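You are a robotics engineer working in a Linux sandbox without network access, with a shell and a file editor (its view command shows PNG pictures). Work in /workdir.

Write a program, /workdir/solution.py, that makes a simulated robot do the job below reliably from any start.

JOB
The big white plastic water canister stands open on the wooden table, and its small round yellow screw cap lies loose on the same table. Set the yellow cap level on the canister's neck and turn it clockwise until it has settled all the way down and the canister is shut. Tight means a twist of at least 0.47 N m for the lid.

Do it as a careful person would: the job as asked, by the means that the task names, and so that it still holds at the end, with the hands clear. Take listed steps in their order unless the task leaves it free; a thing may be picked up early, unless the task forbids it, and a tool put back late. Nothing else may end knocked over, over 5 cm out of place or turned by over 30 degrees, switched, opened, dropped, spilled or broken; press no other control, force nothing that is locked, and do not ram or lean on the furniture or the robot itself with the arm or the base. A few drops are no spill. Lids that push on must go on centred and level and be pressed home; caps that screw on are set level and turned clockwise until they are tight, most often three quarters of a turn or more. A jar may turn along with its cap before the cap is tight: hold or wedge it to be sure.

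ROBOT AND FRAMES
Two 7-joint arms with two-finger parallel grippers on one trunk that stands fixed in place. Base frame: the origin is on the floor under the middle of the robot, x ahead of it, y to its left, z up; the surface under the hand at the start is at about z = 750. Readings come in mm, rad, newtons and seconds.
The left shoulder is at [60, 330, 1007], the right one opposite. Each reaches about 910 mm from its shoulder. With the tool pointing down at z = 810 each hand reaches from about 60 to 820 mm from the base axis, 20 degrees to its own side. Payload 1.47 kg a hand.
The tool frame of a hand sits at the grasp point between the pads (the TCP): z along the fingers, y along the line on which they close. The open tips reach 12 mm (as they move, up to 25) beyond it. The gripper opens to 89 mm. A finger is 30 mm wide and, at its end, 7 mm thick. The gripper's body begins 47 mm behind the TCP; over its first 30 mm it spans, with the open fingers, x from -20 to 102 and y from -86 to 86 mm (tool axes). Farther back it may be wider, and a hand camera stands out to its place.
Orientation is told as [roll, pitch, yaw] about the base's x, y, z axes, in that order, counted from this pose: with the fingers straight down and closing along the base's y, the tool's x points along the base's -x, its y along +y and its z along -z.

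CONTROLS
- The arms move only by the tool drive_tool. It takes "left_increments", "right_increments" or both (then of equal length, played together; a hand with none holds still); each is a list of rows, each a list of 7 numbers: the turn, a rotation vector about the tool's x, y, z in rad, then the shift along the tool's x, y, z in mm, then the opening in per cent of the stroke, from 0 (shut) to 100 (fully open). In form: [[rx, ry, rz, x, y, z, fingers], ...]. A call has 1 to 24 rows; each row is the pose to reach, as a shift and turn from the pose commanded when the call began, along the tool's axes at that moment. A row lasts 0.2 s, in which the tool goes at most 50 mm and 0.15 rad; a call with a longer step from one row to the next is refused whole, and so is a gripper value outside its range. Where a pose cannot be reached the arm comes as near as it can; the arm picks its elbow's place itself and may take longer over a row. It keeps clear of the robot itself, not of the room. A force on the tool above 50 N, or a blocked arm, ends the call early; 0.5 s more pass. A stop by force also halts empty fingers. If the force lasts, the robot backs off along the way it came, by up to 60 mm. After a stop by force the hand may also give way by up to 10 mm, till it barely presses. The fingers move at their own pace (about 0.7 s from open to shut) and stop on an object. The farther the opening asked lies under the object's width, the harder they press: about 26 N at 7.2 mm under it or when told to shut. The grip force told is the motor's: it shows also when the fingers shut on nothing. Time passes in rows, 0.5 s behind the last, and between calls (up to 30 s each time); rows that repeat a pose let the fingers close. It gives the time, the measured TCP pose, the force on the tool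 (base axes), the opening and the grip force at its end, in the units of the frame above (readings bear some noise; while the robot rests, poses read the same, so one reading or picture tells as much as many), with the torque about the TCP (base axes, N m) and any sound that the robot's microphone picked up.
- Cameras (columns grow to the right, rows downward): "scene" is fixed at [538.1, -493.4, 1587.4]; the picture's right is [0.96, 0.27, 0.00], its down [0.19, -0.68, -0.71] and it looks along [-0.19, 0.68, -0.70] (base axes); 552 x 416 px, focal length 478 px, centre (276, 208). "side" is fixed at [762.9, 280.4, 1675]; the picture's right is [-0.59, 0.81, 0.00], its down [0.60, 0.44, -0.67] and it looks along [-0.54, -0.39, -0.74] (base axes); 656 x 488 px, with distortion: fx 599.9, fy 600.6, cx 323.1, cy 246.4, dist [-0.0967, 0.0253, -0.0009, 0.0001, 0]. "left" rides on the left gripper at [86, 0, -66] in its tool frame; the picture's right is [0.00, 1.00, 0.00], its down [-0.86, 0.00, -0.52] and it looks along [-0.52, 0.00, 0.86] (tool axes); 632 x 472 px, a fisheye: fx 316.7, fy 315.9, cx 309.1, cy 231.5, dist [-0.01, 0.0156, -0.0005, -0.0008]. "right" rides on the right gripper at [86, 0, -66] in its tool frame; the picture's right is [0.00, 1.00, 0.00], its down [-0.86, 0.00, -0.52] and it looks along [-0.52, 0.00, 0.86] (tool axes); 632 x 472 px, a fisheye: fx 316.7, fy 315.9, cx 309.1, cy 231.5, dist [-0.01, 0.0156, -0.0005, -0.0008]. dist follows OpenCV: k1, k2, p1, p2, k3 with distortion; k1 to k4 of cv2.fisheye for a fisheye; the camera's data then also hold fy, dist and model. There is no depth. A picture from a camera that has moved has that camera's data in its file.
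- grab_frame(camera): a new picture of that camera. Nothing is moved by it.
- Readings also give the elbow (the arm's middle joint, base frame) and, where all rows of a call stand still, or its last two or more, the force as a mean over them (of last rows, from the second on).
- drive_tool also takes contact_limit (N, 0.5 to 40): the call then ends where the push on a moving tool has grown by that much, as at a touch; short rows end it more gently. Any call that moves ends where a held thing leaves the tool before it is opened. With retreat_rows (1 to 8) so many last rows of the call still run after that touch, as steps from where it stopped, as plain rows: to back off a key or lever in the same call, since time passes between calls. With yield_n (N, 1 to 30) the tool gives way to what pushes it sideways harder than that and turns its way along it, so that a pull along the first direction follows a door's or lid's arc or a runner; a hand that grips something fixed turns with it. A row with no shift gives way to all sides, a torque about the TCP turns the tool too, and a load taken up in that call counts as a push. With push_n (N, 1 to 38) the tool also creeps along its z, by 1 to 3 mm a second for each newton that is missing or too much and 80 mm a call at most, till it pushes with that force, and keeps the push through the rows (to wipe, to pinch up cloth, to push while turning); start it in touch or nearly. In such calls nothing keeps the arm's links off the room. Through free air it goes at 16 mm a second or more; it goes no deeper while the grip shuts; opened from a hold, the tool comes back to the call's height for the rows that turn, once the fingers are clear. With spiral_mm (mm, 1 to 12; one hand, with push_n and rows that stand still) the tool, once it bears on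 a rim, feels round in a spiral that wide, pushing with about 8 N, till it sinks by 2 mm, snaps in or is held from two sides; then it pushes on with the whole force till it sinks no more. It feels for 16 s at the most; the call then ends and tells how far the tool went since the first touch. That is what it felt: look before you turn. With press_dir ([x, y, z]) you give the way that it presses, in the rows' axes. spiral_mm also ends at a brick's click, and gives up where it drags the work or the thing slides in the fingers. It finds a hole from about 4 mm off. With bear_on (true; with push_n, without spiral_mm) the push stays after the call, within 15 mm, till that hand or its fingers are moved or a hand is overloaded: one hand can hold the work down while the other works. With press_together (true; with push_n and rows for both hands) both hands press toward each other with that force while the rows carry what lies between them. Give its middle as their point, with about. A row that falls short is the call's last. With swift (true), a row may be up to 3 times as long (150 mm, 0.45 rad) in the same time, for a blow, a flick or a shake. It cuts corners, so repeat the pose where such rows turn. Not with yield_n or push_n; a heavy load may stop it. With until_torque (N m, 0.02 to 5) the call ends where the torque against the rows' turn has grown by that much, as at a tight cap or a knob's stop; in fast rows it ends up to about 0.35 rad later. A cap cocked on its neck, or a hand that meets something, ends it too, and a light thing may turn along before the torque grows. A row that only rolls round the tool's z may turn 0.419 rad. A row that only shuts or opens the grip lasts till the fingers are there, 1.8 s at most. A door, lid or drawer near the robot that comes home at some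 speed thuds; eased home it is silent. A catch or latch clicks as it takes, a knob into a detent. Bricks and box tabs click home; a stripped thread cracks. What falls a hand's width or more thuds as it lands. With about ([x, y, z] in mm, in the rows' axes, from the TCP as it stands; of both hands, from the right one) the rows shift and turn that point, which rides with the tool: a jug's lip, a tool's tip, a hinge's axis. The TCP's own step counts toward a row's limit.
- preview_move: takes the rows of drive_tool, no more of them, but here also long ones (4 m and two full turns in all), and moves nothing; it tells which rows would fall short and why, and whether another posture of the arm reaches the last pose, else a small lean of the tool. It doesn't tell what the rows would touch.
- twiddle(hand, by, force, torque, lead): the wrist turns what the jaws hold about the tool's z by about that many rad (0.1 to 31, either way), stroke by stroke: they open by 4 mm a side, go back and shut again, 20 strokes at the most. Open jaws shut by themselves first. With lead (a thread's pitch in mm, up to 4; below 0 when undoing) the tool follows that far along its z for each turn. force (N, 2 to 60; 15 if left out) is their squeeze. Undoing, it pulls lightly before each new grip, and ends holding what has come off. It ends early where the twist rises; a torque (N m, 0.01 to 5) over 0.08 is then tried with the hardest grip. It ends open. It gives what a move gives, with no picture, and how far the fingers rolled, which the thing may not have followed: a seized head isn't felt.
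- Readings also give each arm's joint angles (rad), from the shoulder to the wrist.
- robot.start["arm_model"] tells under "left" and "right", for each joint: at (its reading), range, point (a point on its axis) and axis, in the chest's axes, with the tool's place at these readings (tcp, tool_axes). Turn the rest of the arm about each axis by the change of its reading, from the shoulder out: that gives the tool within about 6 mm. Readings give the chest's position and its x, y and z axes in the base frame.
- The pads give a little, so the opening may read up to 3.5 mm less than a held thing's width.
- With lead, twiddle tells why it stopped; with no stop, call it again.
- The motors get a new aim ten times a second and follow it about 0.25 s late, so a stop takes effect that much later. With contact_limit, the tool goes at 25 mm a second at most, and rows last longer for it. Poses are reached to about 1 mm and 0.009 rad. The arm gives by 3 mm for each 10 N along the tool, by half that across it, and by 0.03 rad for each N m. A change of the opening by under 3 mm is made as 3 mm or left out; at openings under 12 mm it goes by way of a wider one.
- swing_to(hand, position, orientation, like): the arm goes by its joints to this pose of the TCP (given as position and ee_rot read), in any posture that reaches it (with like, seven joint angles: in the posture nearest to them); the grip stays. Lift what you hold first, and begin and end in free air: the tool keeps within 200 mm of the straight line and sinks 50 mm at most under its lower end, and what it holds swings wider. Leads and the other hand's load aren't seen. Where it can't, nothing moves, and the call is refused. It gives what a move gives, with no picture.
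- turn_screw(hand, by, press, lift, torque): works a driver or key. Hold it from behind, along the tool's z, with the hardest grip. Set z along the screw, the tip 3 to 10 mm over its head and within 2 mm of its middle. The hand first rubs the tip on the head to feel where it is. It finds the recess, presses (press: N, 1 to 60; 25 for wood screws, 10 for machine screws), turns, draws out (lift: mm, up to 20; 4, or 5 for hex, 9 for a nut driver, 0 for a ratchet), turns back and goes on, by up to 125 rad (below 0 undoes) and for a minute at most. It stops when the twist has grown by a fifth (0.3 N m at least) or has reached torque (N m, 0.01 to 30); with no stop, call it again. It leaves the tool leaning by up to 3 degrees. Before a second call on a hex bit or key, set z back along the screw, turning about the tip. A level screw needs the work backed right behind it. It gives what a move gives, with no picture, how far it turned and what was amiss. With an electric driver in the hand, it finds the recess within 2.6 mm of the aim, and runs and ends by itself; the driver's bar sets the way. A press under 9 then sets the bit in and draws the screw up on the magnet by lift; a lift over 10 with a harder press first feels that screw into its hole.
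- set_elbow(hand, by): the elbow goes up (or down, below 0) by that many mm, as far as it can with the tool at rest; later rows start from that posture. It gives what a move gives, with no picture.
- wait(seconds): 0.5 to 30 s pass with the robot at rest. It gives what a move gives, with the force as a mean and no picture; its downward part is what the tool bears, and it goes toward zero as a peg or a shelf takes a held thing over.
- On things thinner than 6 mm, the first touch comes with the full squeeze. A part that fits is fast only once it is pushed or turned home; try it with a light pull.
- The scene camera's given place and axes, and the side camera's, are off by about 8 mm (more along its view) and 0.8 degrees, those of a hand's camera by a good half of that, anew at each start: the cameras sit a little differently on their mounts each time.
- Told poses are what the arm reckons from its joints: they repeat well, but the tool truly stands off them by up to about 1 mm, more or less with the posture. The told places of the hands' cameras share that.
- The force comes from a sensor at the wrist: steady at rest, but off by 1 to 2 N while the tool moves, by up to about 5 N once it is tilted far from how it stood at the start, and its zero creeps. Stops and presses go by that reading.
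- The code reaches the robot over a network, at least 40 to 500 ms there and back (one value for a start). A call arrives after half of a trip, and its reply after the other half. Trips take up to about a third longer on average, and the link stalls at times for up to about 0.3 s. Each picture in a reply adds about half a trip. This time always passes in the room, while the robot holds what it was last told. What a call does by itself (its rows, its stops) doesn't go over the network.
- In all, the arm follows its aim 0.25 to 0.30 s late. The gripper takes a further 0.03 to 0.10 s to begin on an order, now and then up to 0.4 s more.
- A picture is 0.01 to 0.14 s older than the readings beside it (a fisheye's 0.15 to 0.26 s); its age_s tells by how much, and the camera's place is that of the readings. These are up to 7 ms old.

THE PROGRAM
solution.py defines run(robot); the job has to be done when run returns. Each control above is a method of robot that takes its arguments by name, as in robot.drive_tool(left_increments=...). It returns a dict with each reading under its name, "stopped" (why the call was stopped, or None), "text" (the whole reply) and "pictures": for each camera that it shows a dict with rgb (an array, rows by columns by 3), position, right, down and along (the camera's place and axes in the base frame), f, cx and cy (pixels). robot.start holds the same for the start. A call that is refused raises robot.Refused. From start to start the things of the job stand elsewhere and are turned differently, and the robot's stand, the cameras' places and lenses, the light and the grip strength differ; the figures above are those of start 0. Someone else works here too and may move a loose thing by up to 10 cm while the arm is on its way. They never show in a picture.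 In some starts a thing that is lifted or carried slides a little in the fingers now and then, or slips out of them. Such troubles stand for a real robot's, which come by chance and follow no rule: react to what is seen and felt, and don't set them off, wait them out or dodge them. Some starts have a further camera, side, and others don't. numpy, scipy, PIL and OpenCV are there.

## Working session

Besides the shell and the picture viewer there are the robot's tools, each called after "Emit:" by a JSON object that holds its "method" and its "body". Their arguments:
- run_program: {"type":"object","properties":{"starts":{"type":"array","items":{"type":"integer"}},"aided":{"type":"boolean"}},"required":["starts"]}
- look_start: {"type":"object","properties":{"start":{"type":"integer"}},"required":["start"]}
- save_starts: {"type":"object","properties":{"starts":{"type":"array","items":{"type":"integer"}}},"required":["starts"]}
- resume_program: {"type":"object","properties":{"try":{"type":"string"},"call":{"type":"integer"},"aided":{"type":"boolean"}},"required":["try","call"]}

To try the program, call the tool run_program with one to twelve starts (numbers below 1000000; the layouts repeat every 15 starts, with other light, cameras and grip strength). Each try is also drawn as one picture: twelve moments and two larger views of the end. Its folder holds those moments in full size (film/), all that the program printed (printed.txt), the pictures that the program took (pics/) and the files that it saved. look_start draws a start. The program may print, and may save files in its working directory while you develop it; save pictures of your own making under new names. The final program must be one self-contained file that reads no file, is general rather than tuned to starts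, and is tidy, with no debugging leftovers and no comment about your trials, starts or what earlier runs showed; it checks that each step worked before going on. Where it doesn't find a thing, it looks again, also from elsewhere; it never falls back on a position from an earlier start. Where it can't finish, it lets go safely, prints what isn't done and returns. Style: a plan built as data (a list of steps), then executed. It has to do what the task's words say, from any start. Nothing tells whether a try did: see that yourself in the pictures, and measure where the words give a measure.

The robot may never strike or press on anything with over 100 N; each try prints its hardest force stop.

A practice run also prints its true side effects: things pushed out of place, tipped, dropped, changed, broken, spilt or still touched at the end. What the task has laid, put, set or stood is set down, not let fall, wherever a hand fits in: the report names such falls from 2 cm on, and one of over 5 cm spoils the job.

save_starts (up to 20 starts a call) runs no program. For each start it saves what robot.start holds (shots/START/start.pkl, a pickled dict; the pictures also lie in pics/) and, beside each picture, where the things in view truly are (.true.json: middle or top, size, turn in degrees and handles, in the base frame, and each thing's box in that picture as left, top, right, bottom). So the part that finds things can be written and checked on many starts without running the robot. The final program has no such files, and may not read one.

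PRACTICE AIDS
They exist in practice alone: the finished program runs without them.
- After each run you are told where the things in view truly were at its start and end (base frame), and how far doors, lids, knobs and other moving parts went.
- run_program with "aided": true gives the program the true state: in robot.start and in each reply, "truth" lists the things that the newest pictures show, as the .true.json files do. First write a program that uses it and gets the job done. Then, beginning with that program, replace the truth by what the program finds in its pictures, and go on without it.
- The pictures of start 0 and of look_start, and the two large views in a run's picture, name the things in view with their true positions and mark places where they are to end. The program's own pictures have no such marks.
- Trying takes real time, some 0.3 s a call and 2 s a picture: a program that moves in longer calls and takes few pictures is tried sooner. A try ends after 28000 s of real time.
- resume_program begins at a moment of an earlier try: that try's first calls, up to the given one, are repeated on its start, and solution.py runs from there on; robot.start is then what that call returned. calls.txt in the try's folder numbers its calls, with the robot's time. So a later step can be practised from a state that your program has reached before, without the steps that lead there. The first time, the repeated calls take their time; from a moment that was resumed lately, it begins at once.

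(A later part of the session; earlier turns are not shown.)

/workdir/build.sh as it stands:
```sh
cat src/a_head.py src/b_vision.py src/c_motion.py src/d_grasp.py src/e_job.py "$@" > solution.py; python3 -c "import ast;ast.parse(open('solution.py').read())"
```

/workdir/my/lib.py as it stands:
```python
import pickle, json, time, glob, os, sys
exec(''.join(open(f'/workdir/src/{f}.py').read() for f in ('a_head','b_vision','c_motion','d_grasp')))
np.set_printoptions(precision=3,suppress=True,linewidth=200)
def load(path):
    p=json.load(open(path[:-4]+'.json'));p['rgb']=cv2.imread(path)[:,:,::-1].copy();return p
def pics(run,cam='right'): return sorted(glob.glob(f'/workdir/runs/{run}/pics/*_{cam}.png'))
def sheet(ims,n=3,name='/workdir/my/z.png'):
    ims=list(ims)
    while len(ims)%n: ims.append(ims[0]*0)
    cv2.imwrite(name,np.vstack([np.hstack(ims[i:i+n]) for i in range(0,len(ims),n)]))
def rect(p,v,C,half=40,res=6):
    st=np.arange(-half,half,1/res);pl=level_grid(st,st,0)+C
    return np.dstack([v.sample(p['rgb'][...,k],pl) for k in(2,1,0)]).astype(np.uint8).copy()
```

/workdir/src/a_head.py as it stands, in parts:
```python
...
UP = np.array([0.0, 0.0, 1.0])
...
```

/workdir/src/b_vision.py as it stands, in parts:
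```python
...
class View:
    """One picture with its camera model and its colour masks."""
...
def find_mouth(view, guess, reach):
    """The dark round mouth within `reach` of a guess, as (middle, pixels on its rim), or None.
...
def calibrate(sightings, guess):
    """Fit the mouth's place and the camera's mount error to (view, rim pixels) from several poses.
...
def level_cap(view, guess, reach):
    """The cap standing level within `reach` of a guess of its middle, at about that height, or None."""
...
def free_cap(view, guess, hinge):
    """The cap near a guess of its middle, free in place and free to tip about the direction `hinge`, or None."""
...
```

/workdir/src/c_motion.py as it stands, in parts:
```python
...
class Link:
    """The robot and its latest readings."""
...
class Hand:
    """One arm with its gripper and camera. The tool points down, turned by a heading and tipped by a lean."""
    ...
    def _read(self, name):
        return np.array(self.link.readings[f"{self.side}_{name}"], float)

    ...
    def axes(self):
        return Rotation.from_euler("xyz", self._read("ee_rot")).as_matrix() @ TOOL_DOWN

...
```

Emit:
{"method": "run_program", "body": {"starts": [5,31,32,33,34,36,37,38,39,40,41,42]}}

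```text
start 5: the program ran to its end; ended at 54 s after 22 calls; force stops 0; side effects: none; picture: runs/014_start5/film.png
truly, at the start (base frame, mm): deionised water jug middle [456.0, 142.0, 884.0], turned -180.0 degrees
truly, at the end (base frame, mm): deionised water jug middle [456.0, 142.0, 884.0], turned -180.0 degrees; lid middle [460.0, 30.0, 761.0], turned -90.0 degrees; microfibre cloth middle [670.0, -47.0, 762.0], its own corners [[602.0, -101.0, 757.0], [682.0, 15.0, 768.0], [786.0, -24.0, 752.0], [646.0, 41.0, 768.0]], 44% lying open; laced sneaker middle [582.0, -193.0, 805.0], turned 6.0 degrees; shoe stacker middle [591.0, -195.0, 824.0], turned -92.0 degrees; horsehair brush middle [748.0, 130.0, 771.0], turned -44.0 degrees; unlaced sneaker middle [681.0, 314.0, 814.0], turned 112.0 degrees; tin lid middle [530.0, -385.0, 767.0], turned -80.0 degrees; polish tin middle [530.0, -385.0, 759.0], turned -80.0 degrees; foam polishing pad middle [625.0, -365.0, 764.0]
  mouth [ 455.1  143.4 1006.5] mount [-2.03  1.2   9.07  0.01  0.   -0.  ] 5
  cap [459.8  32.  761.5] Grasp(position=array([460.23,  24.64, 781.69]), roll=np.float64(-2.25), lean=0.35)
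  cap seen [459.1  31.7 761.5]
  cap seen None
TROUBLE pick_cap the cap has been moved None

start 31: the program ran to its end; ended at 113 s after 62 calls; force stops 0; side effects: none; picture: runs/014_start31/film.png
truly, at the start (base frame, mm): deionised water jug middle [498.0, 49.0, 884.0], turned -94.0 degrees
truly, at the end (base frame, mm): deionised water jug middle [498.0, 49.0, 884.0], turned -106.0 degrees; lid middle [498.0, 49.0, 1011.0], turned 30.0 degrees
  mouth [ 498.7   47.5 1005.7] mount [-1.15  2.44 -2.34 -0.    0.    0.  ] 5
  cap [ 461.2 -122.4  760.7] Grasp(position=array([ 461.23, -122.41,  777.16]), roll=np.float64(1.8000000000000007), lean=0.0)
  cap seen [ 460.  -120.9  760.7]
  cap seen [ 459.7 -120.4  760.7]
  held CapSighting(middle=array([ 459.88, -120.32,  760.71]), axis=array([0., 0., 1.])) CapSighting(middle=array([ 460.43, -120.91,  759.78]), axis=array([ 0.01, -0.01,  1.  ])) [ 461.1 -121.1  777.1] 27.9
  in hand [ 1.4 -0.  13.2] [ 1.4 -0.4 16.4] -0.3 mouth (array([ 499.2,   47.5, 1005.7]), 44)
  seated True [ 499.8   48.4 1021. ] 20.9 [0.2, 0.8, 0.8]
  regrip CapSighting(middle=array([ 501.8 ,   47.95, 1007.83]), axis=array([0., 0., 1.])) CapSighting(middle=array([ 498.81,   47.43, 1012.71]), axis=array([ 0.03, -0.  ,  1.  ]))
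    [ 499.    48.3 1024.9] 47.2 [3.6, 3.4, 0.3] 27.8
  stroke 2.39 [ 496.9   47.7 1023.4] [-3.8, -2.0, 4.7] 0.03 None
  stroke 4.36 [ 497.6   49.6 1021.9] [-0.2, 0.1, 1.0] -0.21 stopped in row 21 (right hand): the torque grew by the amount asked; the commanded pose is now the measured one
  regrip CapSighting(middle=array([ 496.63,   50.32, 1004.83]), axis=array([0., 0., 1.])) CapSighting(middle=array([ 498.24,   47.9 , 1009.09]), axis=array([ 0.01, -0.01,  1.  ]))
    [ 498.5   47.7 1021.5] 46.8 [0.0, 0.2, 0.4] 28.0
  twists 0.0 [(0.33, 7.8), (0.41, 7.6), (0.4, 7.9), (0.48, 8.6), (0.57, 7.3), (0.66, 7.3), (0.62, 7.3), (0.72, 7.4), (0.65, 7.2), (0.61, 8.4), (0.84, 7.5), (0.64, 9.1), (0.72, 7.9), (0.74, 8.3), (0.66, 8.3), (0.62, 8.1), (0.55, 8.9), (0.66, 8.8)] [-0.9, -0.7, 8.8]
  end CapSighting(middle=array([ 497.72,   50.54, 1004.83]), axis=array([0., 0., 1.])) CapSighting(middle=array([ 498.37,   47.8 , 1010.32]), axis=array([-0.  ,  0.02,  1.  ])) [ 498.74   47.55 1004.83]

start 32: the program ran to its end; ended at 115 s after 60 calls; force stops 0; side effects: none; picture: runs/014_start32/film.png
truly, at the start (base frame, mm): deionised water jug middle [514.0, 57.0, 884.0], turned -106.0 degrees
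truly, at the end (base frame, mm): deionised water jug middle [512.0, 56.0, 884.0], turned -116.0 degrees; lid middle [512.0, 56.0, 1011.0], turned 81.0 degrees
  mouth [ 513.3   56.2 1005.7] mount [ 0.33 -2.71  5.75  0.01  0.    0.  ] 5
  cap [ 509.4 -170.3  760.7] Grasp(position=array([ 509.41, -170.32,  777.19]), roll=np.float64(1.2000000000000002), lean=0.0)
  cap seen [ 509.3 -170.8  760.7]
  cap seen [ 509.3 -170.6  760.7]
  held CapSighting(middle=array([ 507.54, -170.6 ,  760.74]), axis=array([0., 0., 1.])) CapSighting(middle=array([ 507.85, -172.03,  758.91]), axis=array([0.  , 0.01, 1.  ])) [ 509.  -170.5  777.7] 23.2
  in hand [ 1.4 -0.  16.9] [-0.1 -1.5 17. ] 0.9 mouth (array([ 513.7,   56. , 1005.7]), 40)
  seated True [ 514.5   56.5 1024.7] 20.9 [-0.5, -0.1, -0.3]
  regrip CapSighting(middle=array([ 517.34,   56.56, 1007.86]), axis=array([0., 0., 1.])) CapSighting(middle=array([ 514.19,   55.91, 1011.99]), axis=array([ 0.02, -0.  ,  1.  ]))
    [ 513.    56.5 1025. ] 47.2 [0.1, 0.1, 2.4] 22.4
  stroke 2.4 [ 515.6   57.5 1023.5] [6.6, 5.2, 3.7] 0.05 None
  stroke 4.36 [ 515.1   55.  1022.2] [-0.1, 0.7, 1.1] -0.35 stopped in row 22 (right hand): the torque grew by the amount asked; the commanded pose is now the measured one
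  regrip CapSighting(middle=array([ 510.85,   58.81, 1005.06]), axis=array([0., 0., 1.])) CapSighting(middle=array([ 512.94,   56.63, 1009.62]), axis=array([ 0., -0.,  1.]))
    [ 513.9   56.8 1022.1] 46.8 [3.0, 2.3, 0.5] 23.0
  twists 0.0 [(0.35, 8.3), (0.38, 8.2), (0.51, 7.2), (0.55, 8.1), (0.6, 8.1), (0.6, 8.0), (0.73, 7.2), (0.7, 8.3), (0.67, 8.4), (0.61, 8.9), (0.7, 7.6), (0.65, 9.3), (0.67, 8.0), (0.59, 8.3), (0.83, 8.5), (0.8, 6.9), (0.68, 8.2), (0.57, 8.2)] [-1.3, -0.3, 8.2]
  end CapSighting(middle=array([ 510.76,   58.14, 1005.06]), axis=array([0., 0., 1.])) CapSighting(middle=array([ 511.26,   56.29, 1008.76]), axis=array([-0.04,  0.2 ,  0.98])) [ 513.29   56.23 1005.06]

start 33: the program ran to its end; ended at 113 s after 60 calls; force stops 0; side effects: none; picture: runs/014_start33/film.png
truly, at the start (base frame, mm): deionised water jug middle [496.0, 87.0, 884.0], turned 34.0 degrees
truly, at the end (base frame, mm): deionised water jug middle [497.0, 88.0, 884.0], turned 24.0 degrees; lid middle [497.0, 88.0, 1011.0], turned 89.0 degrees
  mouth [ 497.5   86.  1003.8] mount [2.03 5.46 1.64 0.01 0.01 0.  ] 5
  cap [ 512.1 -121.6  758.9] Grasp(position=array([ 512.12, -121.62,  775.34]), roll=np.float64(1.0500000000000003), lean=0.0)
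  cap seen [ 511.1 -120.9  758.9]
  cap seen [ 510.8 -120.6  758.9]
  held CapSighting(middle=array([ 511.61, -120.68,  758.89]), axis=array([0., 0., 1.])) CapSighting(middle=array([ 511.48, -121.81,  757.28]), axis=array([-0.  , -0.01,  1.  ])) [ 510.8 -120.9  775.1] 27.5
  in hand [-0.4 -0.  16. ] [ 0.3  0.8 16.2] -0.2 mouth (array([ 497.2,   85.8, 1003.8]), 38)
  seated True [ 496.6   86.9 1027.5] 15.4 [1.2, 1.1, 0.5]
  regrip CapSighting(middle=array([ 496.57,   85.64, 1011.5 ]), axis=array([0., 0., 1.])) CapSighting(middle=array([ 497.45,   85.68, 1010.12]), axis=array([0.01, 0.  , 1.  ]))
    [ 497.9   86.7 1029.1] 47.2 [2.2, 3.7, -0.1] 27.7
  stroke 2.39 [ 495.3   85.6 1027.5] [-5.8, -4.6, 3.4] 0.05 None
  stroke 4.36 [ 495.3   88.1 1025.9] [-0.6, 0.2, 0.1] -0.36 stopped in row 22 (right hand): the torque grew by the amount asked; the commanded pose is now the measured one
  regrip CapSighting(middle=array([ 497.73,   85.71, 1008.3 ]), axis=array([0., 0., 1.])) CapSighting(middle=array([ 497.33,   86.1 , 1007.58]), axis=array([-0.,  0.,  1.]))
    [ 497.6   85.6 1024.8] 47.2 [-1.2, -2.9, 0.6] 27.8
  twists 0.01 [(0.39, 8.4), (0.45, 6.9), (0.53, 7.5), (0.59, 8.3), (0.63, 8.2), (0.51, 8.2), (0.61, 7.8), (0.7, 7.3), (0.68, 8.3), (0.7, 8.0), (0.79, 7.9), (0.63, 8.2), (0.74, 8.1), (0.61, 8.0), (0.73, 7.6), (0.82, 7.3), (0.66, 7.5), (0.77, 8.1)] [-1.5, -1.6, 8.1]
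  end CapSighting(middle=array([ 498.54,   87.21, 1008.3 ]), axis=array([0., 0., 1.])) CapSighting(middle=array([ 498.49,   87.45, 1007.97]), axis=array([-0.  ,  0.01,  1.  ])) [ 497.49   86.01 1008.3 ]

start 34: the program ran to its end; ended at 117 s after 63 calls; force stops 0; side effects: none; picture: runs/014_start34/film.png
truly, at the start (base frame, mm): deionised water jug middle [510.0, 83.0, 884.0], turned 16.0 degrees
truly, at the end (base frame, mm): deionised water jug middle [512.0, 84.0, 884.0], turned 3.0 degrees; lid middle [512.0, 84.0, 1011.0], turned 82.0 degrees
  mouth [ 510.8   81.9 1004.9] mount [-1.59  4.85 -5.52 -0.01  0.    0.  ] 5
  cap [ 510.6 -171.1  760. ] Grasp(position=array([ 510.59, -171.06,  776.45]), roll=np.float64(1.2000000000000002), lean=0.0)
  cap seen [ 510.2 -170.9  760. ]
  cap seen [ 510.4 -170.9  760. ]
  held CapSighting(middle=array([ 510.95, -170.77,  760.  ]), axis=array([0., 0., 1.])) CapSighting(middle=array([ 511.03, -171.54,  759.07]), axis=array([-0.  , -0.01,  1.  ])) [ 510.1 -171.   776.1] 26.3
  in hand [-0.4 -0.  16.2] [ 0.3  0.8 16.1] 0.0 mouth (array([ 511.1,   82.1, 1004.9]), 37)
  seated True [ 510.3   82.7 1028.5] 15.7 [0.6, 0.5, 0.1]
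  regrip CapSighting(middle=array([ 510.69,   81.51, 1012.31]), axis=array([0., 0., 1.])) CapSighting(middle=array([ 511.5 ,   81.63, 1011.18]), axis=array([ 0.01, -0.  ,  1.  ]))
    [ 510.8   82.5 1028.8] 47.2 [2.1, 2.6, -0.2] 25.8
  stroke 2.4 [ 508.9   81.8 1027.4] [-5.1, -2.6, 3.2] 0.04 None
  stroke 4.36 [ 509.4   83.5 1026.1] [-0.3, 1.2, 0.7] -0.37 stopped in row 21 (right hand): the torque grew by the amount asked; the commanded pose is now the measured one
  regrip CapSighting(middle=array([ 510.67,   81.62, 1009.61]), axis=array([0., 0., 1.])) CapSighting(middle=array([ 510.19,   82.14, 1008.64]), axis=array([ 0., -0.,  1.]))
    [ 510.7   81.4 1026.3] 46.7 [0.2, -0.3, 0.0] 25.7
  twists 0.0 [(0.39, 8.0), (0.5, 7.5), (0.51, 8.5), (0.51, 8.2), (0.61, 7.8), (0.68, 7.3), (0.7, 7.4), (0.65, 7.2), (0.71, 7.1), (0.7, 8.0), (0.8, 7.8), (0.74, 8.6), (0.66, 7.1), (0.67, 7.0), (0.64, 8.6), (0.67, 7.3), (0.76, 7.2), (0.8, 7.5)] [0.9, 0.0, 7.5]
  end CapSighting(middle=array([ 512.46,   83.52, 1009.61]), axis=array([0., 0., 1.])) CapSighting(middle=array([ 512.42,   83.64, 1009.43]), axis=array([ 0., -0.,  1.])) [ 510.77   81.9  1009.61]

start 36: the program ran to its end; ended at 116 s after 64 calls; force stops 0; side effects: none; picture: runs/014_start36/film.png
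truly, at the start (base frame, mm): deionised water jug middle [462.0, 130.0, 884.0], turned -92.0 degrees; lid middle [460.0, -70.0, 761.0], turned -90.0 degrees; shoe stacker middle [591.0, -295.0, 824.0], turned -92.0 degrees
truly, at the end (base frame, mm): deionised water jug middle [463.0, 127.0, 884.0], turned -97.0 degrees; lid middle [463.0, 127.0, 1011.0], turned 61.0 degrees; small spray bottle trigger middle [475.0, -615.0, 930.0], turned to -0.0 degrees (shut 0.0, open 20.0)
truly, parts that move: small spray bottle trigger turns from 0 (shut) to 20 (open) degrees: -0 at the start, -0 to -0 on the way, -0 at the end
  mouth [ 461.   129.8 1006.1] mount [1.58 0.39 3.19 0.   0.   0.  ] 5
  cap [460.3 -69.6 761.1] Grasp(position=array([460.26, -69.58, 777.59]), roll=np.float64(1.6500000000000004), lean=0.0)
  cap seen [458.9 -70.4 761.1]
  cap seen [459.1 -70.2 761.1]
  held CapSighting(middle=array([458.52, -70.96, 761.14]), axis=array([0., 0., 1.])) CapSighting(middle=array([458.88, -71.41, 760.57]), axis=array([ 0.01, -0.01,  1.  ])) [459.2 -70.4 777.5] 20.5
  in hand [ 1.1 -0.  16.6] [-0.1 -0.9 16.4] 0.4 mouth (array([ 460. ,  130.7, 1006.1]), 31)
  seated True [ 461.8  130.3 1029.9] 15.8 [-0.3, 1.0, 0.5]
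  regrip CapSighting(middle=array([ 461.13,  129.79, 1013.3 ]), axis=array([0., 0., 1.])) CapSighting(middle=array([ 461.5 ,  129.82, 1012.95]), axis=array([0.01, 0.  , 1.  ]))
    [ 460.8  130.2 1029.7] 47.5 [-0.2, 0.0, 0.0] 20.6
  stroke 2.4 [ 462.2  130.8 1028.1] [4.3, 2.8, 3.2] 0.05 None
  stroke 4.36 [ 462.4  129.  1026.8] [-0.9, -0.6, 0.1] -0.37 stopped in row 22 (right hand): the torque grew by the amount asked; the commanded pose is now the measured one
  regrip CapSighting(middle=array([ 460.68,  129.87, 1010.4 ]), axis=array([0., 0., 1.])) CapSighting(middle=array([ 460.52,  129.97, 1010.23]), axis=array([-0.01,  0.01,  1.  ]))
    [ 461.1  130.6 1028. ] 47.5 [2.3, 0.8, 1.7] 20.7
  twists -0.01 [(0.4, 8.0), (0.49, 7.7), (0.51, 7.5), (0.54, 7.9), (0.53, 7.9), (0.56, 8.0), (0.56, 7.9), (0.67, 9.2), (0.72, 9.2), (0.55, 9.0), (0.56, 9.0), (0.66, 7.6), (0.45, 7.8), (0.64, 7.6), (0.58, 9.1), (0.74, 7.8), (0.6, 7.8), (0.66, 8.0)] [1.6, 1.9, 8.0]
  end CapSighting(middle=array([ 461.64,  127.46, 1010.4 ]), axis=array([0., 0., 1.])) CapSighting(middle=array([ 461.67,  127.33, 1010.76]), axis=array([-0.01,  0.02,  1.  ])) [ 461.01  129.76 1010.4 ]

start 37: the program ran to its end; ended at 59 s after 28 calls; force stops 0; side effects: water can/cap is still touched; picture: runs/014_start37/film.png
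truly, at the start (base frame, mm): deionised water jug middle [512.0, 95.0, 884.0], turned 143.0 degrees
truly, at the end (base frame, mm): deionised water jug middle [512.0, 95.0, 884.0], turned 143.0 degrees; lid middle [512.0, 93.0, 1029.0], turned -34.0 degrees; unlaced sneaker middle [731.0, 214.0, 814.0], turned 112.0 degrees; horsehair brush middle [798.0, 30.0, 771.0], turned -44.0 degrees; microfibre cloth middle [720.0, -147.0, 762.0], its own corners [[652.0, -201.0, 757.0], [732.0, -85.0, 768.0], [836.0, -124.0, 752.0], [696.0, -59.0, 768.0]], 44% lying open
  mouth [ 510.7   94.  1004.3] mount [ 2.03  3.65  5.86 -0.    0.01  0.  ] 4
  cap [509.3 -71.4 759.4] Grasp(position=array([509.28, -71.4 , 775.81]), roll=np.float64(1.6500000000000004), lean=0.0)
  cap seen [508.4 -70.9 759.4]
  cap seen [508.4 -70.6 759.4]
  held CapSighting(middle=array([507.23, -71.56, 759.36]), axis=array([0., 0., 1.])) CapSighting(middle=array([507.56, -72.13, 758.6 ]), axis=array([ 0.01, -0.01,  1.  ])) [508.9 -71.1 776. ] 27.4
  in hand [ 1.7 -0.  17.1] [ 0.6 -1.7 16.6] -0.2 mouth (array([ 511.1,   93.6, 1004.3]), 40)
  seated True [ 511.9   94.  1043.9] 0.5 [0.0, -0.1, 1.0]
TROUBLE seat_cap the cap did not slip over the neck stopped in row 6 (right hand): the force on the tool changed by as much as was asked; the commanded pose now lies on the row's line, as far along as the tool got

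start 38: the program ran to its end; ended at 62 s after 29 calls; force stops 0; side effects: water can/cap is still touched; picture: runs/014_start38/film.png
truly, at the start (base frame, mm): deionised water jug middle [548.0, 56.0, 884.0], turned -94.0 degrees
truly, at the end (base frame, mm): deionised water jug middle [548.0, 56.0, 884.0], turned -94.0 degrees; lid middle [549.0, 58.0, 1029.0], turned -1.0 degrees; unlaced sneaker middle [781.0, 114.0, 814.0], turned 112.0 degrees; horsehair brush middle [848.0, -70.0, 771.0], turned -44.0 degrees; shoelace middle [743.0, 334.0, 752.0]
  mouth [ 547.5   57.8 1004.9] mount [ 4.74 -3.29 -2.69  0.   -0.   -0.  ] 5
  cap [ 560.4 -167.7  759.9] Grasp(position=array([ 560.41, -167.7 ,  776.4 ]), roll=np.float64(1.2000000000000002), lean=0.0)
  cap seen [ 559.8 -168.2  759.9]
  cap seen [ 559.9 -167.8  759.9]
  held CapSighting(middle=array([ 560.12, -167.81,  759.95]), axis=array([0., 0., 1.])) CapSighting(middle=array([ 560.  , -169.7 ,  757.63]), axis=array([-0., -0.,  1.])) [ 559.8 -168.6  777.1] 27.7
  in hand [ 0.3  0.  16.5] [ 0.8  0.3 17.2] 0.7 mouth (array([ 547.3,   57.9, 1004.9]), 42)
  seated True [ 547.6   58.6 1044.8] -0.4 [0.2, -0.1, 0.7]
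TROUBLE seat_cap the cap did not slip over the neck stopped in row 6 (right hand): the force on the tool changed by as much as was asked; the commanded pose now lies on the row's line, as far along as the tool got

start 39: the program ran to its end; ended at 129 s after 61 calls; force stops 0; side effects: none; picture: runs/014_start39/film.png
truly, at the start (base frame, mm): deionised water jug middle [562.0, 38.0, 884.0], turned -81.0 degrees
truly, at the end (base frame, mm): deionised water jug middle [561.0, 37.0, 884.0], turned -90.0 degrees
  mouth [ 562.1   36.7 1005.5] mount [-1.52  0.46 -1.8   0.    0.    0.  ] 5
  cap [ 562.3 -171.7  760.6] Grasp(position=array([ 562.32, -171.74,  777.03]), roll=np.float64(0.7500000000000004), lean=0.0)
  cap seen [ 560.2 -171.3  760.6]
  cap seen [ 559.4 -171.3  760.6]
  held CapSighting(middle=array([ 559.91, -170.65,  760.58]), axis=array([0., 0., 1.])) CapSighting(middle=array([ 559.65, -171.15,  759.96]), axis=array([-0.01, -0.01,  1.  ])) [ 560.5 -170.2  776.8] 27.6
  in hand [ 0.2 -0.  16.3] [-0.8 -0.3 16.2] 0.5 mouth (array([ 562.1,   36.7, 1005.5]), 39)
  seated True [ 562.8   37.8 1029.2] 15.7 [-0.2, 0.5, 0.7]
  regrip CapSighting(middle=array([ 561.87,   36.46, 1012.87]), axis=array([0., 0., 1.])) CapSighting(middle=array([ 562.63,   36.4 , 1011.99]), axis=array([ 0.01, -0.  ,  1.  ]))
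    [ 561.9   37.5 1029.5] 46.8 [0.1, 2.6, 2.0] 27.7
  stroke 2.41 [ 562.4   38.  1028.1] [2.3, 4.3, 3.4] 0.05 None
  stroke 4.36 [ 562.3   37.5 1026.7] [-0.3, 1.2, 1.5] -0.38 stopped in row 22 (right hand): the torque grew by the amount asked; the commanded pose is now the measured one
  regrip CapSighting(middle=array([ 562.28,   36.88, 1010.07]), axis=array([0., 0., 1.])) CapSighting(middle=array([ 561.73,   37.55, 1009.03]), axis=array([-0.,  0.,  1.]))
    [ 562.6   37.  1026.9] 47.2 [2.3, 1.6, 0.0] 28.2
  twists 0.0 [(0.29, 8.3), (0.47, 8.5), (0.52, 8.2), (0.59, 8.2), (0.6, 7.9), (0.6, 8.4), (0.65, 8.8), (0.75, 7.7), (0.74, 8.0), (0.61, 8.2), (0.69, 8.6), (0.63, 7.7), (0.71, 8.5), (0.74, 7.3), (0.73, 8.1), (0.68, 7.7), (0.63, 7.3)] [0.0, 0.0, 7.3]
  end CapSighting(middle=array([ 560.8 ,   36.13, 1010.07]), axis=array([0., 0., 1.])) CapSighting(middle=array([ 560.78,   36.36, 1009.77]), axis=array([-0.,  0.,  1.])) [ 562.11   36.7  1010.07]

start 40: the program ran to its end; ended at 70 s after 29 calls; force stops 0; side effects: water can/cap is still touched; picture: runs/014_start40/film.png
truly, at the start (base frame, mm): deionised water jug middle [464.0, 33.0, 884.0], turned 76.0 degrees
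truly, at the end (base frame, mm): deionised water jug middle [464.0, 33.0, 884.0], turned 76.0 degrees; lid middle [464.0, 31.0, 1029.0], turned 33.0 degrees; unlaced sneaker middle [681.0, 114.0, 814.0], turned 112.0 degrees; horsehair brush middle [748.0, -70.0, 771.0], turned -44.0 degrees; microfibre cloth middle [670.0, -247.0, 762.0], its own corners [[602.0, -301.0, 757.0], [682.0, -185.0, 768.0], [786.0, -224.0, 752.0], [646.0, -159.0, 768.0]], 44% lying open
  mouth [ 463.4   31.4 1006.7] mount [-2.39  3.12  6.02  0.    0.    0.  ] 5
  cap [ 461.  -170.4  761.7] Grasp(position=array([ 461.03, -170.37,  778.19]), roll=np.float64(0.6000000000000005), lean=0.0)
  cap seen [ 459.6 -171.   761.7]
  cap seen [ 459.5 -171.3  761.7]
  held CapSighting(middle=array([ 459.91, -171.87,  761.74]), axis=array([0., 0., 1.])) CapSighting(middle=array([ 460.01, -171.71,  762.01]), axis=array([-0.01, -0.01,  1.  ])) [ 459.7 -171.3  777.8] 25.8
  in hand [-0.2 -0.  16.5] [-0.4  0.5 16.1] 0.1 mouth (array([ 463.6,   31.6, 1006.7]), 37)
  seated True [ 463.5   31.4 1045.8] 0.5 [0.3, -0.2, 0.6]
TROUBLE seat_cap the cap did not slip over the neck stopped in row 6 (right hand): the force on the tool changed by as much as was asked; the commanded pose now lies on the row's line, as far along as the tool got

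start 41: the program ran to its end; ended at 118 s after 62 calls; force stops 0; side effects: none; picture: runs/014_start41/film.png
truly, at the start (base frame, mm): deionised water jug middle [506.0, 68.0, 884.0], turned -91.0 degrees
truly, at the end (base frame, mm): deionised water jug middle [505.0, 69.0, 884.0], turned -104.0 degrees; lid middle [505.0, 69.0, 1011.0], turned 58.0 degrees
  mouth [ 505.3   67.9 1006.1] mount [-2.05 -1.46 13.79  0.   -0.01 -0.  ] 5
  cap [ 458.6 -119.5  761.1] Grasp(position=array([ 458.64, -119.45,  777.57]), roll=np.float64(1.5000000000000009), lean=0.0)
  cap seen [ 458.8 -119.5  761.1]
  cap seen [ 458.8 -119.6  761.1]
  held CapSighting(middle=array([ 458.83, -119.61,  761.12]), axis=array([0., 0., 1.])) CapSighting(middle=array([ 459.28, -120.76,  759.46]), axis=array([ 0.  , -0.01,  1.  ])) [ 459.3 -119.6  777.4] 22.3
  in hand [ 0.1  0.  16.2] [ 0.2 -0.5 16.3] 1.1 mouth (array([ 505.2,   68. , 1006.1]), 45)
  seated True [ 505.4   67.3 1029.9] 15.4 [-0.1, -0.5, -0.2]
  regrip CapSighting(middle=array([ 505.29,   67.89, 1013.71]), axis=array([0., 0., 1.])) CapSighting(middle=array([ 506.18,   68.07, 1012.34]), axis=array([ 0.03, -0.  ,  1.  ]))
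    [ 505.    67.7 1030.6] 46.8 [-2.2, -3.1, 0.0] 22.8
  stroke 2.4 [ 507.2   68.4 1029.1] [6.0, 3.1, 2.5] 0.06 None
  stroke 4.36 [ 507.3   65.9 1028.1] [-0.3, -0.3, 0.7] -0.37 stopped in row 22 (right hand): the torque grew by the amount asked; the commanded pose is now the measured one
  regrip CapSighting(middle=array([ 505.98,   67.81, 1011.21]), axis=array([0., 0., 1.])) CapSighting(middle=array([ 505.09,   68.52, 1009.54]), axis=array([ 0., -0.,  1.]))
    [ 506.2   67.6 1028.2] 47.1 [3.3, 2.0, -0.4] 22.6
  twists 0.01 [(0.38, 8.2), (0.46, 8.1), (0.52, 8.0), (0.46, 7.9), (0.57, 7.9), (0.65, 7.9), (0.71, 8.0), (0.73, 7.9), (0.75, 8.0), (0.74, 8.1), (0.53, 6.8), (0.44, 6.5), (0.49, 7.6), (0.68, 8.3), (0.68, 8.0), (0.77, 8.0), (0.71, 8.5), (0.63, 8.2)] [-0.5, -0.4, 8.2]
  end CapSighting(middle=array([ 504.12,   68.97, 1011.21]), axis=array([0., 0., 1.])) CapSighting(middle=array([ 503.83,   69.84, 1009.77]), axis=array([ 0., -0.,  1.])) [ 505.28   67.91 1011.21]

start 42: the program ran to its end; ended at 122 s after 62 calls; force stops 0; side effects: none; picture: runs/014_start42/film.png
truly, at the start (base frame, mm): deionised water jug middle [455.0, 36.0, 884.0], turned -37.0 degrees
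truly, at the end (base frame, mm): deionised water jug middle [453.0, 35.0, 884.0], turned -51.0 degrees; lid middle [453.0, 35.0, 1011.0], turned 64.0 degrees
  mouth [ 453.7   34.9 1006.2] mount [-2.44  1.63  5.89  0.01 -0.   -0.  ] 4
  cap [ 458.3 -171.5  761.2] Grasp(position=array([ 458.26, -171.53,  777.69]), roll=np.float64(1.5000000000000009), lean=0.0)
  cap seen [ 458.7 -171.   761.2]
  cap seen [ 458.6 -170.9  761.2]
  held CapSighting(middle=array([ 457.5 , -171.12,  761.24]), axis=array([0., 0., 1.])) CapSighting(middle=array([ 457.66, -171.93,  760.22]), axis=array([ 0.  , -0.01,  1.  ])) [ 459.  -171.2  778.1] 28.0
  in hand [ 2.  -0.  16.5] [ 0.5 -1.4 16.9] -0.1 mouth (array([ 453.7,   35.1, 1006.2]), 28)
  seated True [ 455.7   35.5 1030.5] 15.2 [-0.2, 0.8, 0.8]
  regrip CapSighting(middle=array([ 453.11,   34.73, 1014.01]), axis=array([0., 0., 1.])) CapSighting(middle=array([ 453.89,   34.84, 1012.97]), axis=array([0.01, 0.  , 1.  ]))
    [ 454.    35.4 1030.7] 47.6 [2.0, 2.6, 0.7] 27.6
  stroke 2.39 [ 455.7   35.9 1029.4] [3.9, 2.7, 3.5] 0.04 None
  stroke 4.35 [ 455.1   34.6 1028.1] [-0.2, -0.1, 0.9] -0.32 stopped in row 21 (right hand): the torque grew by the amount asked; the commanded pose is now the measured one
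  regrip CapSighting(middle=array([ 454.13,   34.13, 1011.41]), axis=array([0., 0., 1.])) CapSighting(middle=array([ 453.49,   34.74, 1010.25]), axis=array([ 0., -0.,  1.]))
    [ 454.7   35.6 1028.4] 47.2 [2.2, 2.5, 1.6] 27.5
  twists 0.01 [(0.35, 8.9), (0.44, 8.5), (0.49, 7.3), (0.58, 7.1), (0.65, 7.4), (0.67, 7.6), (0.69, 7.6), (0.75, 7.4), (0.7, 7.9), (0.58, 8.1), (0.77, 8.0), (0.65, 8.1), (0.68, 8.2), (0.59, 8.1), (0.67, 7.4), (0.5, 7.9), (0.63, 8.9), (0.77, 7.6)] [-0.6, -0.2, 7.6]
  end None CapSighting(middle=array([ 451.71,   35.44, 1005.41]), axis=array([-0.06,  0.26,  0.96])) [ 453.69   34.94 1011.41]
```

```bash
cd /workdir && cat > my/t13.py <<'E'
exec(open('my/lib.py').read())
import re
def fit(run):
    s=int(run.split('start')[1])
    C=np.array(json.load(open(f'shots/{s%15}/pics/000_right.true.json'))['things'][0]['centre']);C[2]=1005.7
    sg=[]
    for f in pics(run)[1:6]:
        v=View(load(f));r=find_mouth(v,C,30)
        if r: sg.append((v,r[1]))
    return calibrate(sg,C)
if __name__=='__main__':
  ims=[]
  for s in (37,38,40):
    run=f'014_start{s}';c,m=fit(run)
    for f in pics(run)[-2:]:
        p=load(f);v=View(p,m)
        tool=np.column_stack([np.cross(v.told_axes[:,0],[0,0,-1]),v.told_axes[:,0],[0,0,-1]])
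        tcp=v.told_position-tool@np.array([86,0,-66.])
        r=find_mouth(v,c,8);cap=free_cap(v,tcp-UP*16.4,tool[:,1]);lv=level_cap(v,tcp-UP*16.4,8)
        print(s,'tcp',tcp,'mouth',c,r and (r[0],len(r[1])),'cap',cap,lv and lv.middle)
        if r and cap: print('   rel',cap.middle-r[0],lv.middle-r[0],'tool y',tool[:,1])
        im=p['rgb'][:,:,::-1].copy()
        if r:
            for e in r[1]: im[int(round(e[1])),int(round(e[0]))]=(0,0,255)
        ims.append(cv2.resize(im[170:410,190:430],(600,600)))
  sheet([ims[i] for i in (0,2,4,1,3,5)],3)
E
python3 my/t13.py
```

```text
37 tcp [ 510.491   94.595 1069.   ] mouth [ 510.728   93.988 1004.413] (array([ 511.035,   93.57 , 1004.413]), 40) cap CapSighting(middle=array([ 510.741,   94.193, 1051.198]), axis=array([0.007, 0.   , 1.   ])) [ 509.855   93.966 1052.6  ]
   rel [-0.294  0.623 46.785] [-1.18   0.396 48.187] tool y [-0.014  1.    -0.001]
37 tcp [ 511.091   92.613 1043.9  ] mouth [ 510.728   93.988 1004.413] None cap CapSighting(middle=array([ 511.39 ,   92.112, 1026.101]), axis=array([0.005, 0.   , 1.   ])) [ 510.466   91.979 1027.5  ]
38 tcp [ 547.202   58.518 1067.9  ] mouth [ 547.519   57.827 1004.928] (array([ 547.295,   57.867, 1004.928]), 42) cap CapSighting(middle=array([ 549.921,   57.645, 1049.408]), axis=array([ 0.015, -0.001,  1.   ])) [ 548.411   57.704 1051.5  ]
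   rel [ 2.626 -0.222 44.48 ] [ 1.117 -0.163 46.572] tool y [ 0.068  0.998 -0.008]
38 tcp [ 547.202   59.909 1045.1  ] mouth [ 547.519   57.827 1004.928] (array([ 547.476,   57.868, 1004.928]), 22) cap CapSighting(middle=array([ 549.382,   59.436, 1026.127]), axis=array([ 0.008, -0.001,  1.   ])) [ 547.597   59.611 1028.7  ]
   rel [ 1.906  1.568 21.199] [ 0.121  1.743 23.772] tool y [ 0.069  0.998 -0.004]
40 tcp [ 462.791   29.959 1071.2  ] mouth [ 463.407   31.364 1006.747] (array([ 463.436,   31.638, 1006.747]), 36) cap CapSighting(middle=array([ 462.654,   30.027, 1054.771]), axis=array([ 0.016, -0.   ,  1.   ])) [ 462.623   30.008 1054.8  ]
   rel [-0.782 -1.611 48.024] [-0.813 -1.629 48.053] tool y [0.012 1.    0.002]
40 tcp [ 462.891   30.359 1045.6  ] mouth [ 463.407   31.364 1006.747] None cap CapSighting(middle=array([ 463.315,   29.91 , 1029.702]), axis=array([ 0.005, -0.   ,  1.   ])) [ 463.647   29.964 1029.2  ]
```

View /workdir/my/z.png

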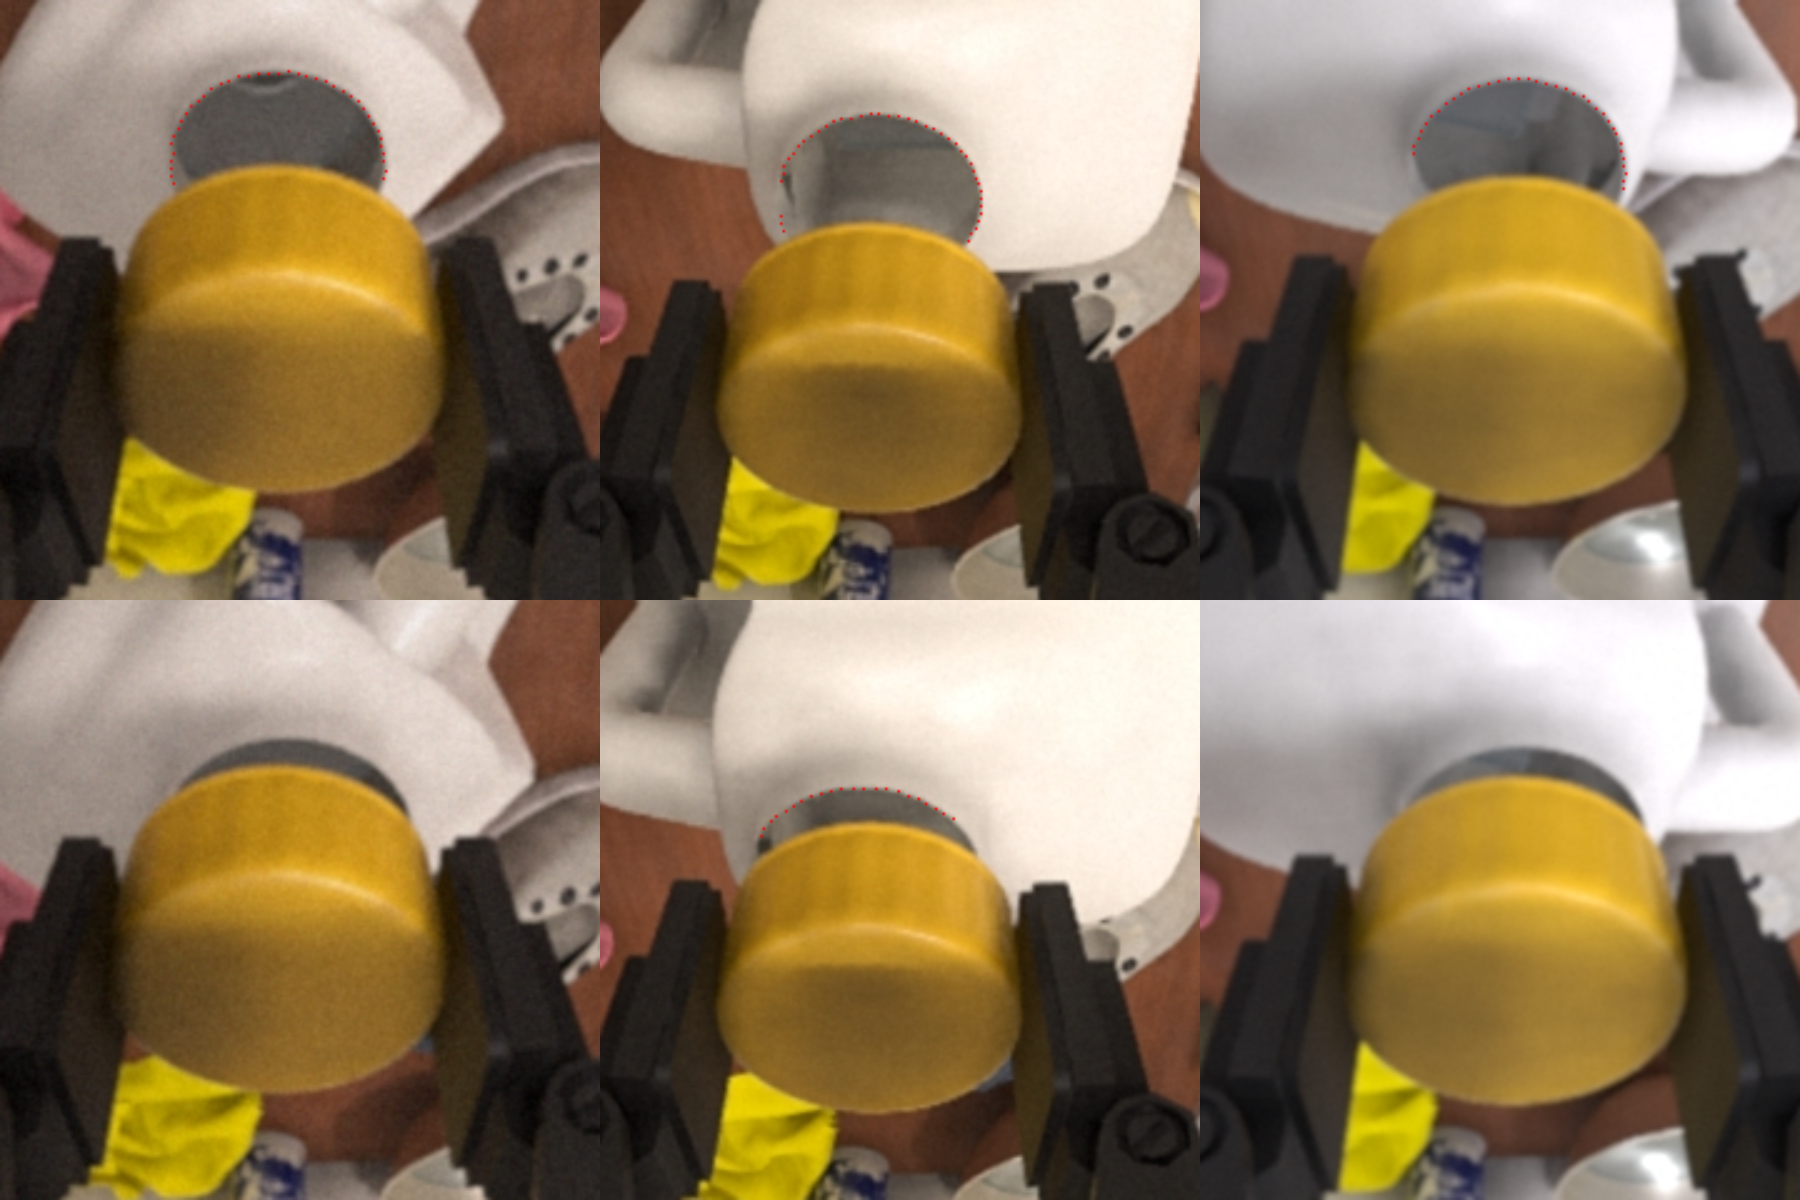

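```bash
cd /workdir && cat > my/t14.py <<'E'
exec(open('my/t13.py').read().split("if __name__")[0])
import re
for s in (31,32,33,34,36,37,38,39,40,41,42):
    run=f'014_start{s}';c,m=fit(run)
    txt=open(f'runs/{run}/printed.txt').read()
    held=np.array([float(x) for x in re.search(r'held .*\[([^\]]*)\] [\d.]+\n',txt).group(1).split()])
    fs=pics(run)
    out=[]
    for f in fs[9:11]:
        p=load(f);v=View(p,m)
        y=v.told_axes[:,0]*[1,1,0];y/=np.linalg.norm(y)
        tool=np.column_stack([np.cross(y,[0,0,-1]),y,[0,0,-1]])
        tcp=v.told_position-tool@np.array([86,0,-66.])
        cap=free_cap(v,tcp-UP*16.4,tool[:,1])
        out.append((cap.middle-v.position)@v.axes if cap else None)
        if f==fs[9]: out.append((v.told_position-held)@tool)
    print(s,*out)
E
python3 my/t14.py
```

```text
31 [  0.331  26.668 117.612] [ 85.243   0.116 -66.2  ] [  0.451  28.416 114.844]
32 [ -0.404  34.599 112.048] [ 86.001  -0.953 -66.4  ] [ -0.475  34.55  111.561]
33 [ -3.223  26.235 114.695] [ 86.093   1.184 -65.7  ] [ -3.218  26.258 114.75 ]
34 [  1.487  25.362 121.49 ] [ 85.858   0.931 -66.1  ] [  1.765  25.406 121.692]
36 [ -1.487  31.479 113.162] [ 86.578  -1.123 -66.4  ] [ -1.612  31.454 112.929]
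37 [ -3.293  26.643 110.277] [ 86.164  -1.398 -66.1  ] [ -3.108  26.691 110.576]
38 [ -4.619  35.38  121.529] [ 87.566   0.445 -65.9  ] [ -4.544  35.281 121.019]
39 [  0.508  31.148 117.484] [ 85.065   0.316 -66.4  ] [  0.794  31.087 117.983]
40 [  2.001  28.116 108.453] [ 85.122   1.049 -66.7  ] [  2.207  28.113 108.853]
41 [  2.393  34.064 104.147] [ 87.482  -0.865 -66.5  ] [  2.322  33.992 103.736]
42 [  2.478  29.501 110.398] [ 85.688  -1.357 -66.4  ] [  2.434  29.522 110.266]
```

```bash
cd /workdir && cat > my/dbg_cam.py <<'E'

_look = Hand.look
def look(self):
    v = _look(self)
    print("     cam", self.axes.T @ (v.told_position - self.position), Rotation.from_matrix(self.axes.T @ v.told_axes).as_euler("xyz", degrees=True), self.position, self._read("ee_rot") * 100)
    return v
Hand.look = look
_call = Link.call
def call(self, control, **arguments):
    r = _call(self, control, **arguments)
    if r: print("     stop:", r)
    return r
Link.call = call
E
sh build.sh my/dbg_cam.py
```

```text
(no output)
```

Emit:
{"method": "run_program", "body": {"starts": [40,32]}}

```text
start 40: the program ran to its end; ended at 139 s after 60 calls; force stops 0; side effects: none; picture: runs/015_start40/film.png
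truly, at the start (base frame, mm): deionised water jug middle [464.0, 33.0, 884.0], turned 76.0 degrees
truly, at the end (base frame, mm): deionised water jug middle [465.0, 33.0, 884.0], turned 70.0 degrees; lid middle [465.0, 33.0, 1011.0], turned 119.0 degrees
 [   0.4   -0.3 -216.1]
  cap seen [ 459.7 -171.1  761.8]
     cam [ 85.49   0.88 -66.28] [-31.2    0.05  89.96] [ 459.1 -171.3  777.9] [  -0.4   -0.2 -216.1]
  cap seen [ 459.7 -171.4  761.8]
     cam [ 85.49   0.88 -66.18] [-31.2    0.04  89.96] [ 459.1 -171.3  778. ] [  -0.4   -0.2 -216.1]
  held CapSighting(middle=array([ 459.68, -171.71,  761.78]), axis=array([0., 0., 1.])) CapSighting(middle=array([ 459.93, -171.38,  762.28]), axis=array([-0.01, -0.01,  1.  ])) [ 459.1 -171.3  778. ] 25.3
     cam [ 86.39  -1.33 -66.3 ] [-31.11  -0.01  90.07] [ 464.6   30.5 1070.2] [-0.4  0.  -1.7]
  in hand [ 0.9 -0.  16.5] [ 0.   0.8 16.2] 0.9 mouth (array([ 463.3,   31.6, 1006.7]), 37)
     stop: stopped in row 12 (right hand): the force on the tool changed by as much as was asked; the commanded pose now lies on the row's line, as far along as the tool got
  seated True [ 464.5   32.4 1030.5] 15.8 [2.6, 5.5, -1.6]
     cam [ 85.99  -1.36 -66.  ] [-31.16  -0.01  90.  ] [ 463.1   30.6 1041.8] [-0.2  0.  -0.5]
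  regrip CapSighting(middle=array([ 463.73,   31.08, 1014.03]), axis=array([0., 0., 1.])) CapSighting(middle=array([ 463.69,   31.08, 1014.13]), axis=array([ 0.01, -0.  ,  1.  ]))
    [ 463.3   32.5 1031.5] 47.6 [1.3, 3.4, 1.4] 25.7
  stroke 2.4 [ 463.1   32.7 1030.1] [0.4, 3.2, 3.6] 0.05 None
     stop: stopped in row 22 (right hand): the torque grew by the amount asked; the commanded pose is now the measured one
  stroke 4.36 [ 463.6   32.7 1028.6] [-0.1, 0.9, 0.1] -0.38 stopped in row 22 (right hand): the torque grew by the amount asked; the commanded pose is now the measured one
     cam [ 87.79   1.   -66.09] [-31.16   0.01  90.05] [ 463.5   31.8 1037.4] [ -0.2   0.7 237. ]
  regrip CapSighting(middle=array([ 463.33,   31.07, 1011.13]), axis=array([0., 0., 1.])) CapSighting(middle=array([ 463.31,   31.09, 1011.05]), axis=array([ 0.02, -0.02,  1.  ]))
    [ 464.1   31.7 1028.3] 47.3 [2.1, 1.9, -0.1] 25.6
  twists 0.0 [(0.44, 8.3), (0.5, 8.3), (0.55, 7.6), (0.63, 8.2), (0.65, 8.0), (0.59, 7.5), (0.71, 8.0), (0.6, 7.9), (0.71, 8.1), (0.79, 8.1), (0.67, 7.6), (0.81, 9.0), (0.64, 9.2), (0.63, 7.9), (0.76, 7.9), (0.78, 7.8), (0.72, 9.2), (0.82, 7.7)] [0.3, 0.4, 7.7]
     cam [ 87.64  -0.24 -66.22] [-31.09   0.08  90.03] [ 464.2   30.8 1064.2] [  1.9   0.  180.5]
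  end CapSighting(middle=array([ 464.03,   31.82, 1011.13]), axis=array([0., 0., 1.])) CapSighting(middle=array([ 464.17,   31.35, 1012.03]), axis=array([-0.  ,  0.02,  1.  ])) [ 463.42   31.33 1011.13]

start 32: the program ran to its end; ended at 118 s after 63 calls; force stops 0; side effects: none; picture: runs/015_start32/film.png
truly, at the start (base frame, mm): deionised water jug middle [514.0, 57.0, 884.0], turned -106.0 degrees
truly, at the end (base frame, mm): deionised water jug middle [513.0, 57.0, 884.0], turned -117.0 degrees; lid middle [513.0, 57.0, 1011.0], turned 81.0 degrees
.   837. ] [  -0.2   -0.5 -160.1]
  cap seen [ 509.3 -171.1  760.6]
     cam [ 85.84  -1.18 -66.17] [-31.06  -0.06  89.91] [ 508.9 -170.4  777.5] [   0.     0.5 -160.1]
  cap seen [ 509.  -170.7  760.6]
     cam [ 85.83  -1.15 -66.17] [-31.06  -0.17  89.91] [ 509.  -170.4  777.6] [   0.2    0.5 -160.1]
  held CapSighting(middle=array([ 507.5 , -170.69,  760.62]), axis=array([0., 0., 1.])) CapSighting(middle=array([ 507.76, -172.48,  758.36]), axis=array([0.  , 0.01, 1.  ])) [ 509.  -170.4  777.6] 22.3
     cam [ 87.16  -0.56 -65.93] [-31.04   0.06  90.  ] [ 512.6   58.  1069.4] [ 0.   0.2 -3.4]
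  in hand [ 1.2 -0.  12. ] [-0.4 -1.5 17. ] 1.0 mouth (array([ 513.4,   56.1, 1005.6]), 43)
     stop: stopped in row 13 (right hand): the force on the tool changed by as much as was asked; the commanded pose now lies on the row's line, as far along as the tool got
  seated True [ 514.3   56.4 1025.1] 15.5 [-0.1, 0.8, -0.1]
     cam [ 87.55  -0.33 -66.  ] [-31.08   0.08  89.98] [ 512.8   56.3 1039.9] [-0.4  0.  -3.5]
  regrip CapSighting(middle=array([ 513.14,   56.02, 1013.14]), axis=array([0., 0., 1.])) CapSighting(middle=array([ 514.32,   56.12, 1011.56]), axis=array([ 0.02, -0.  ,  1.  ]))
    [ 513.7   56.2 1029.7] 47.2 [0.3, 0.2, 0.1] 23.0
  stroke 2.4 [ 515.5   56.9 1027.9] [3.6, 2.1, 3.3] 0.03 None
     stop: stopped in row 22 (right hand): the torque grew by the amount asked; the commanded pose is now the measured one
  stroke 4.36 [ 514.6   55.6 1026.6] [-0.3, 0.6, -0.1] -0.35 stopped in row 22 (right hand): the torque grew by the amount asked; the commanded pose is now the measured one
     cam [ 86.12   0.79 -66.15] [-31.29  -0.    90.01] [ 513.1   56.6 1036.6] [  0.2   0.4 234.9]
  regrip CapSighting(middle=array([ 513.53,   56.32, 1010.04]), axis=array([0., 0., 1.])) CapSighting(middle=array([ 513.12,   56.76, 1009.3 ]), axis=array([ 0., -0.,  1.]))
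    [ 513.6   57.2 1026.6] 46.8 [2.9, 2.4, -0.1] 22.6
  twists 0.0 [(0.41, 8.7), (0.48, 8.9), (0.46, 8.8), (0.53, 8.4), (0.61, 8.6), (0.65, 8.8), (0.69, 8.3), (0.75, 7.2), (0.57, 8.1), (0.66, 6.8), (0.71, 7.2), (0.59, 7.7), (0.83, 8.5), (0.75, 8.1), (0.72, 7.4), (0.53, 8.0), (0.74, 8.3), (0.66, 7.9)] [-0.1, 0.2, 7.9]
     cam [ 86.42   0.8  -66.17] [-31.16   0.17  89.92] [ 513.4   56.7 1062.9] [  1.2  -0.2 177.8]
  end CapSighting(middle=array([ 512.61,   56.34, 1010.04]), axis=array([0., 0., 1.])) CapSighting(middle=array([ 512.52,   56.61, 1009.62]), axis=array([ 0., -0.,  1.])) [ 513.23   56.25 1010.04]
```

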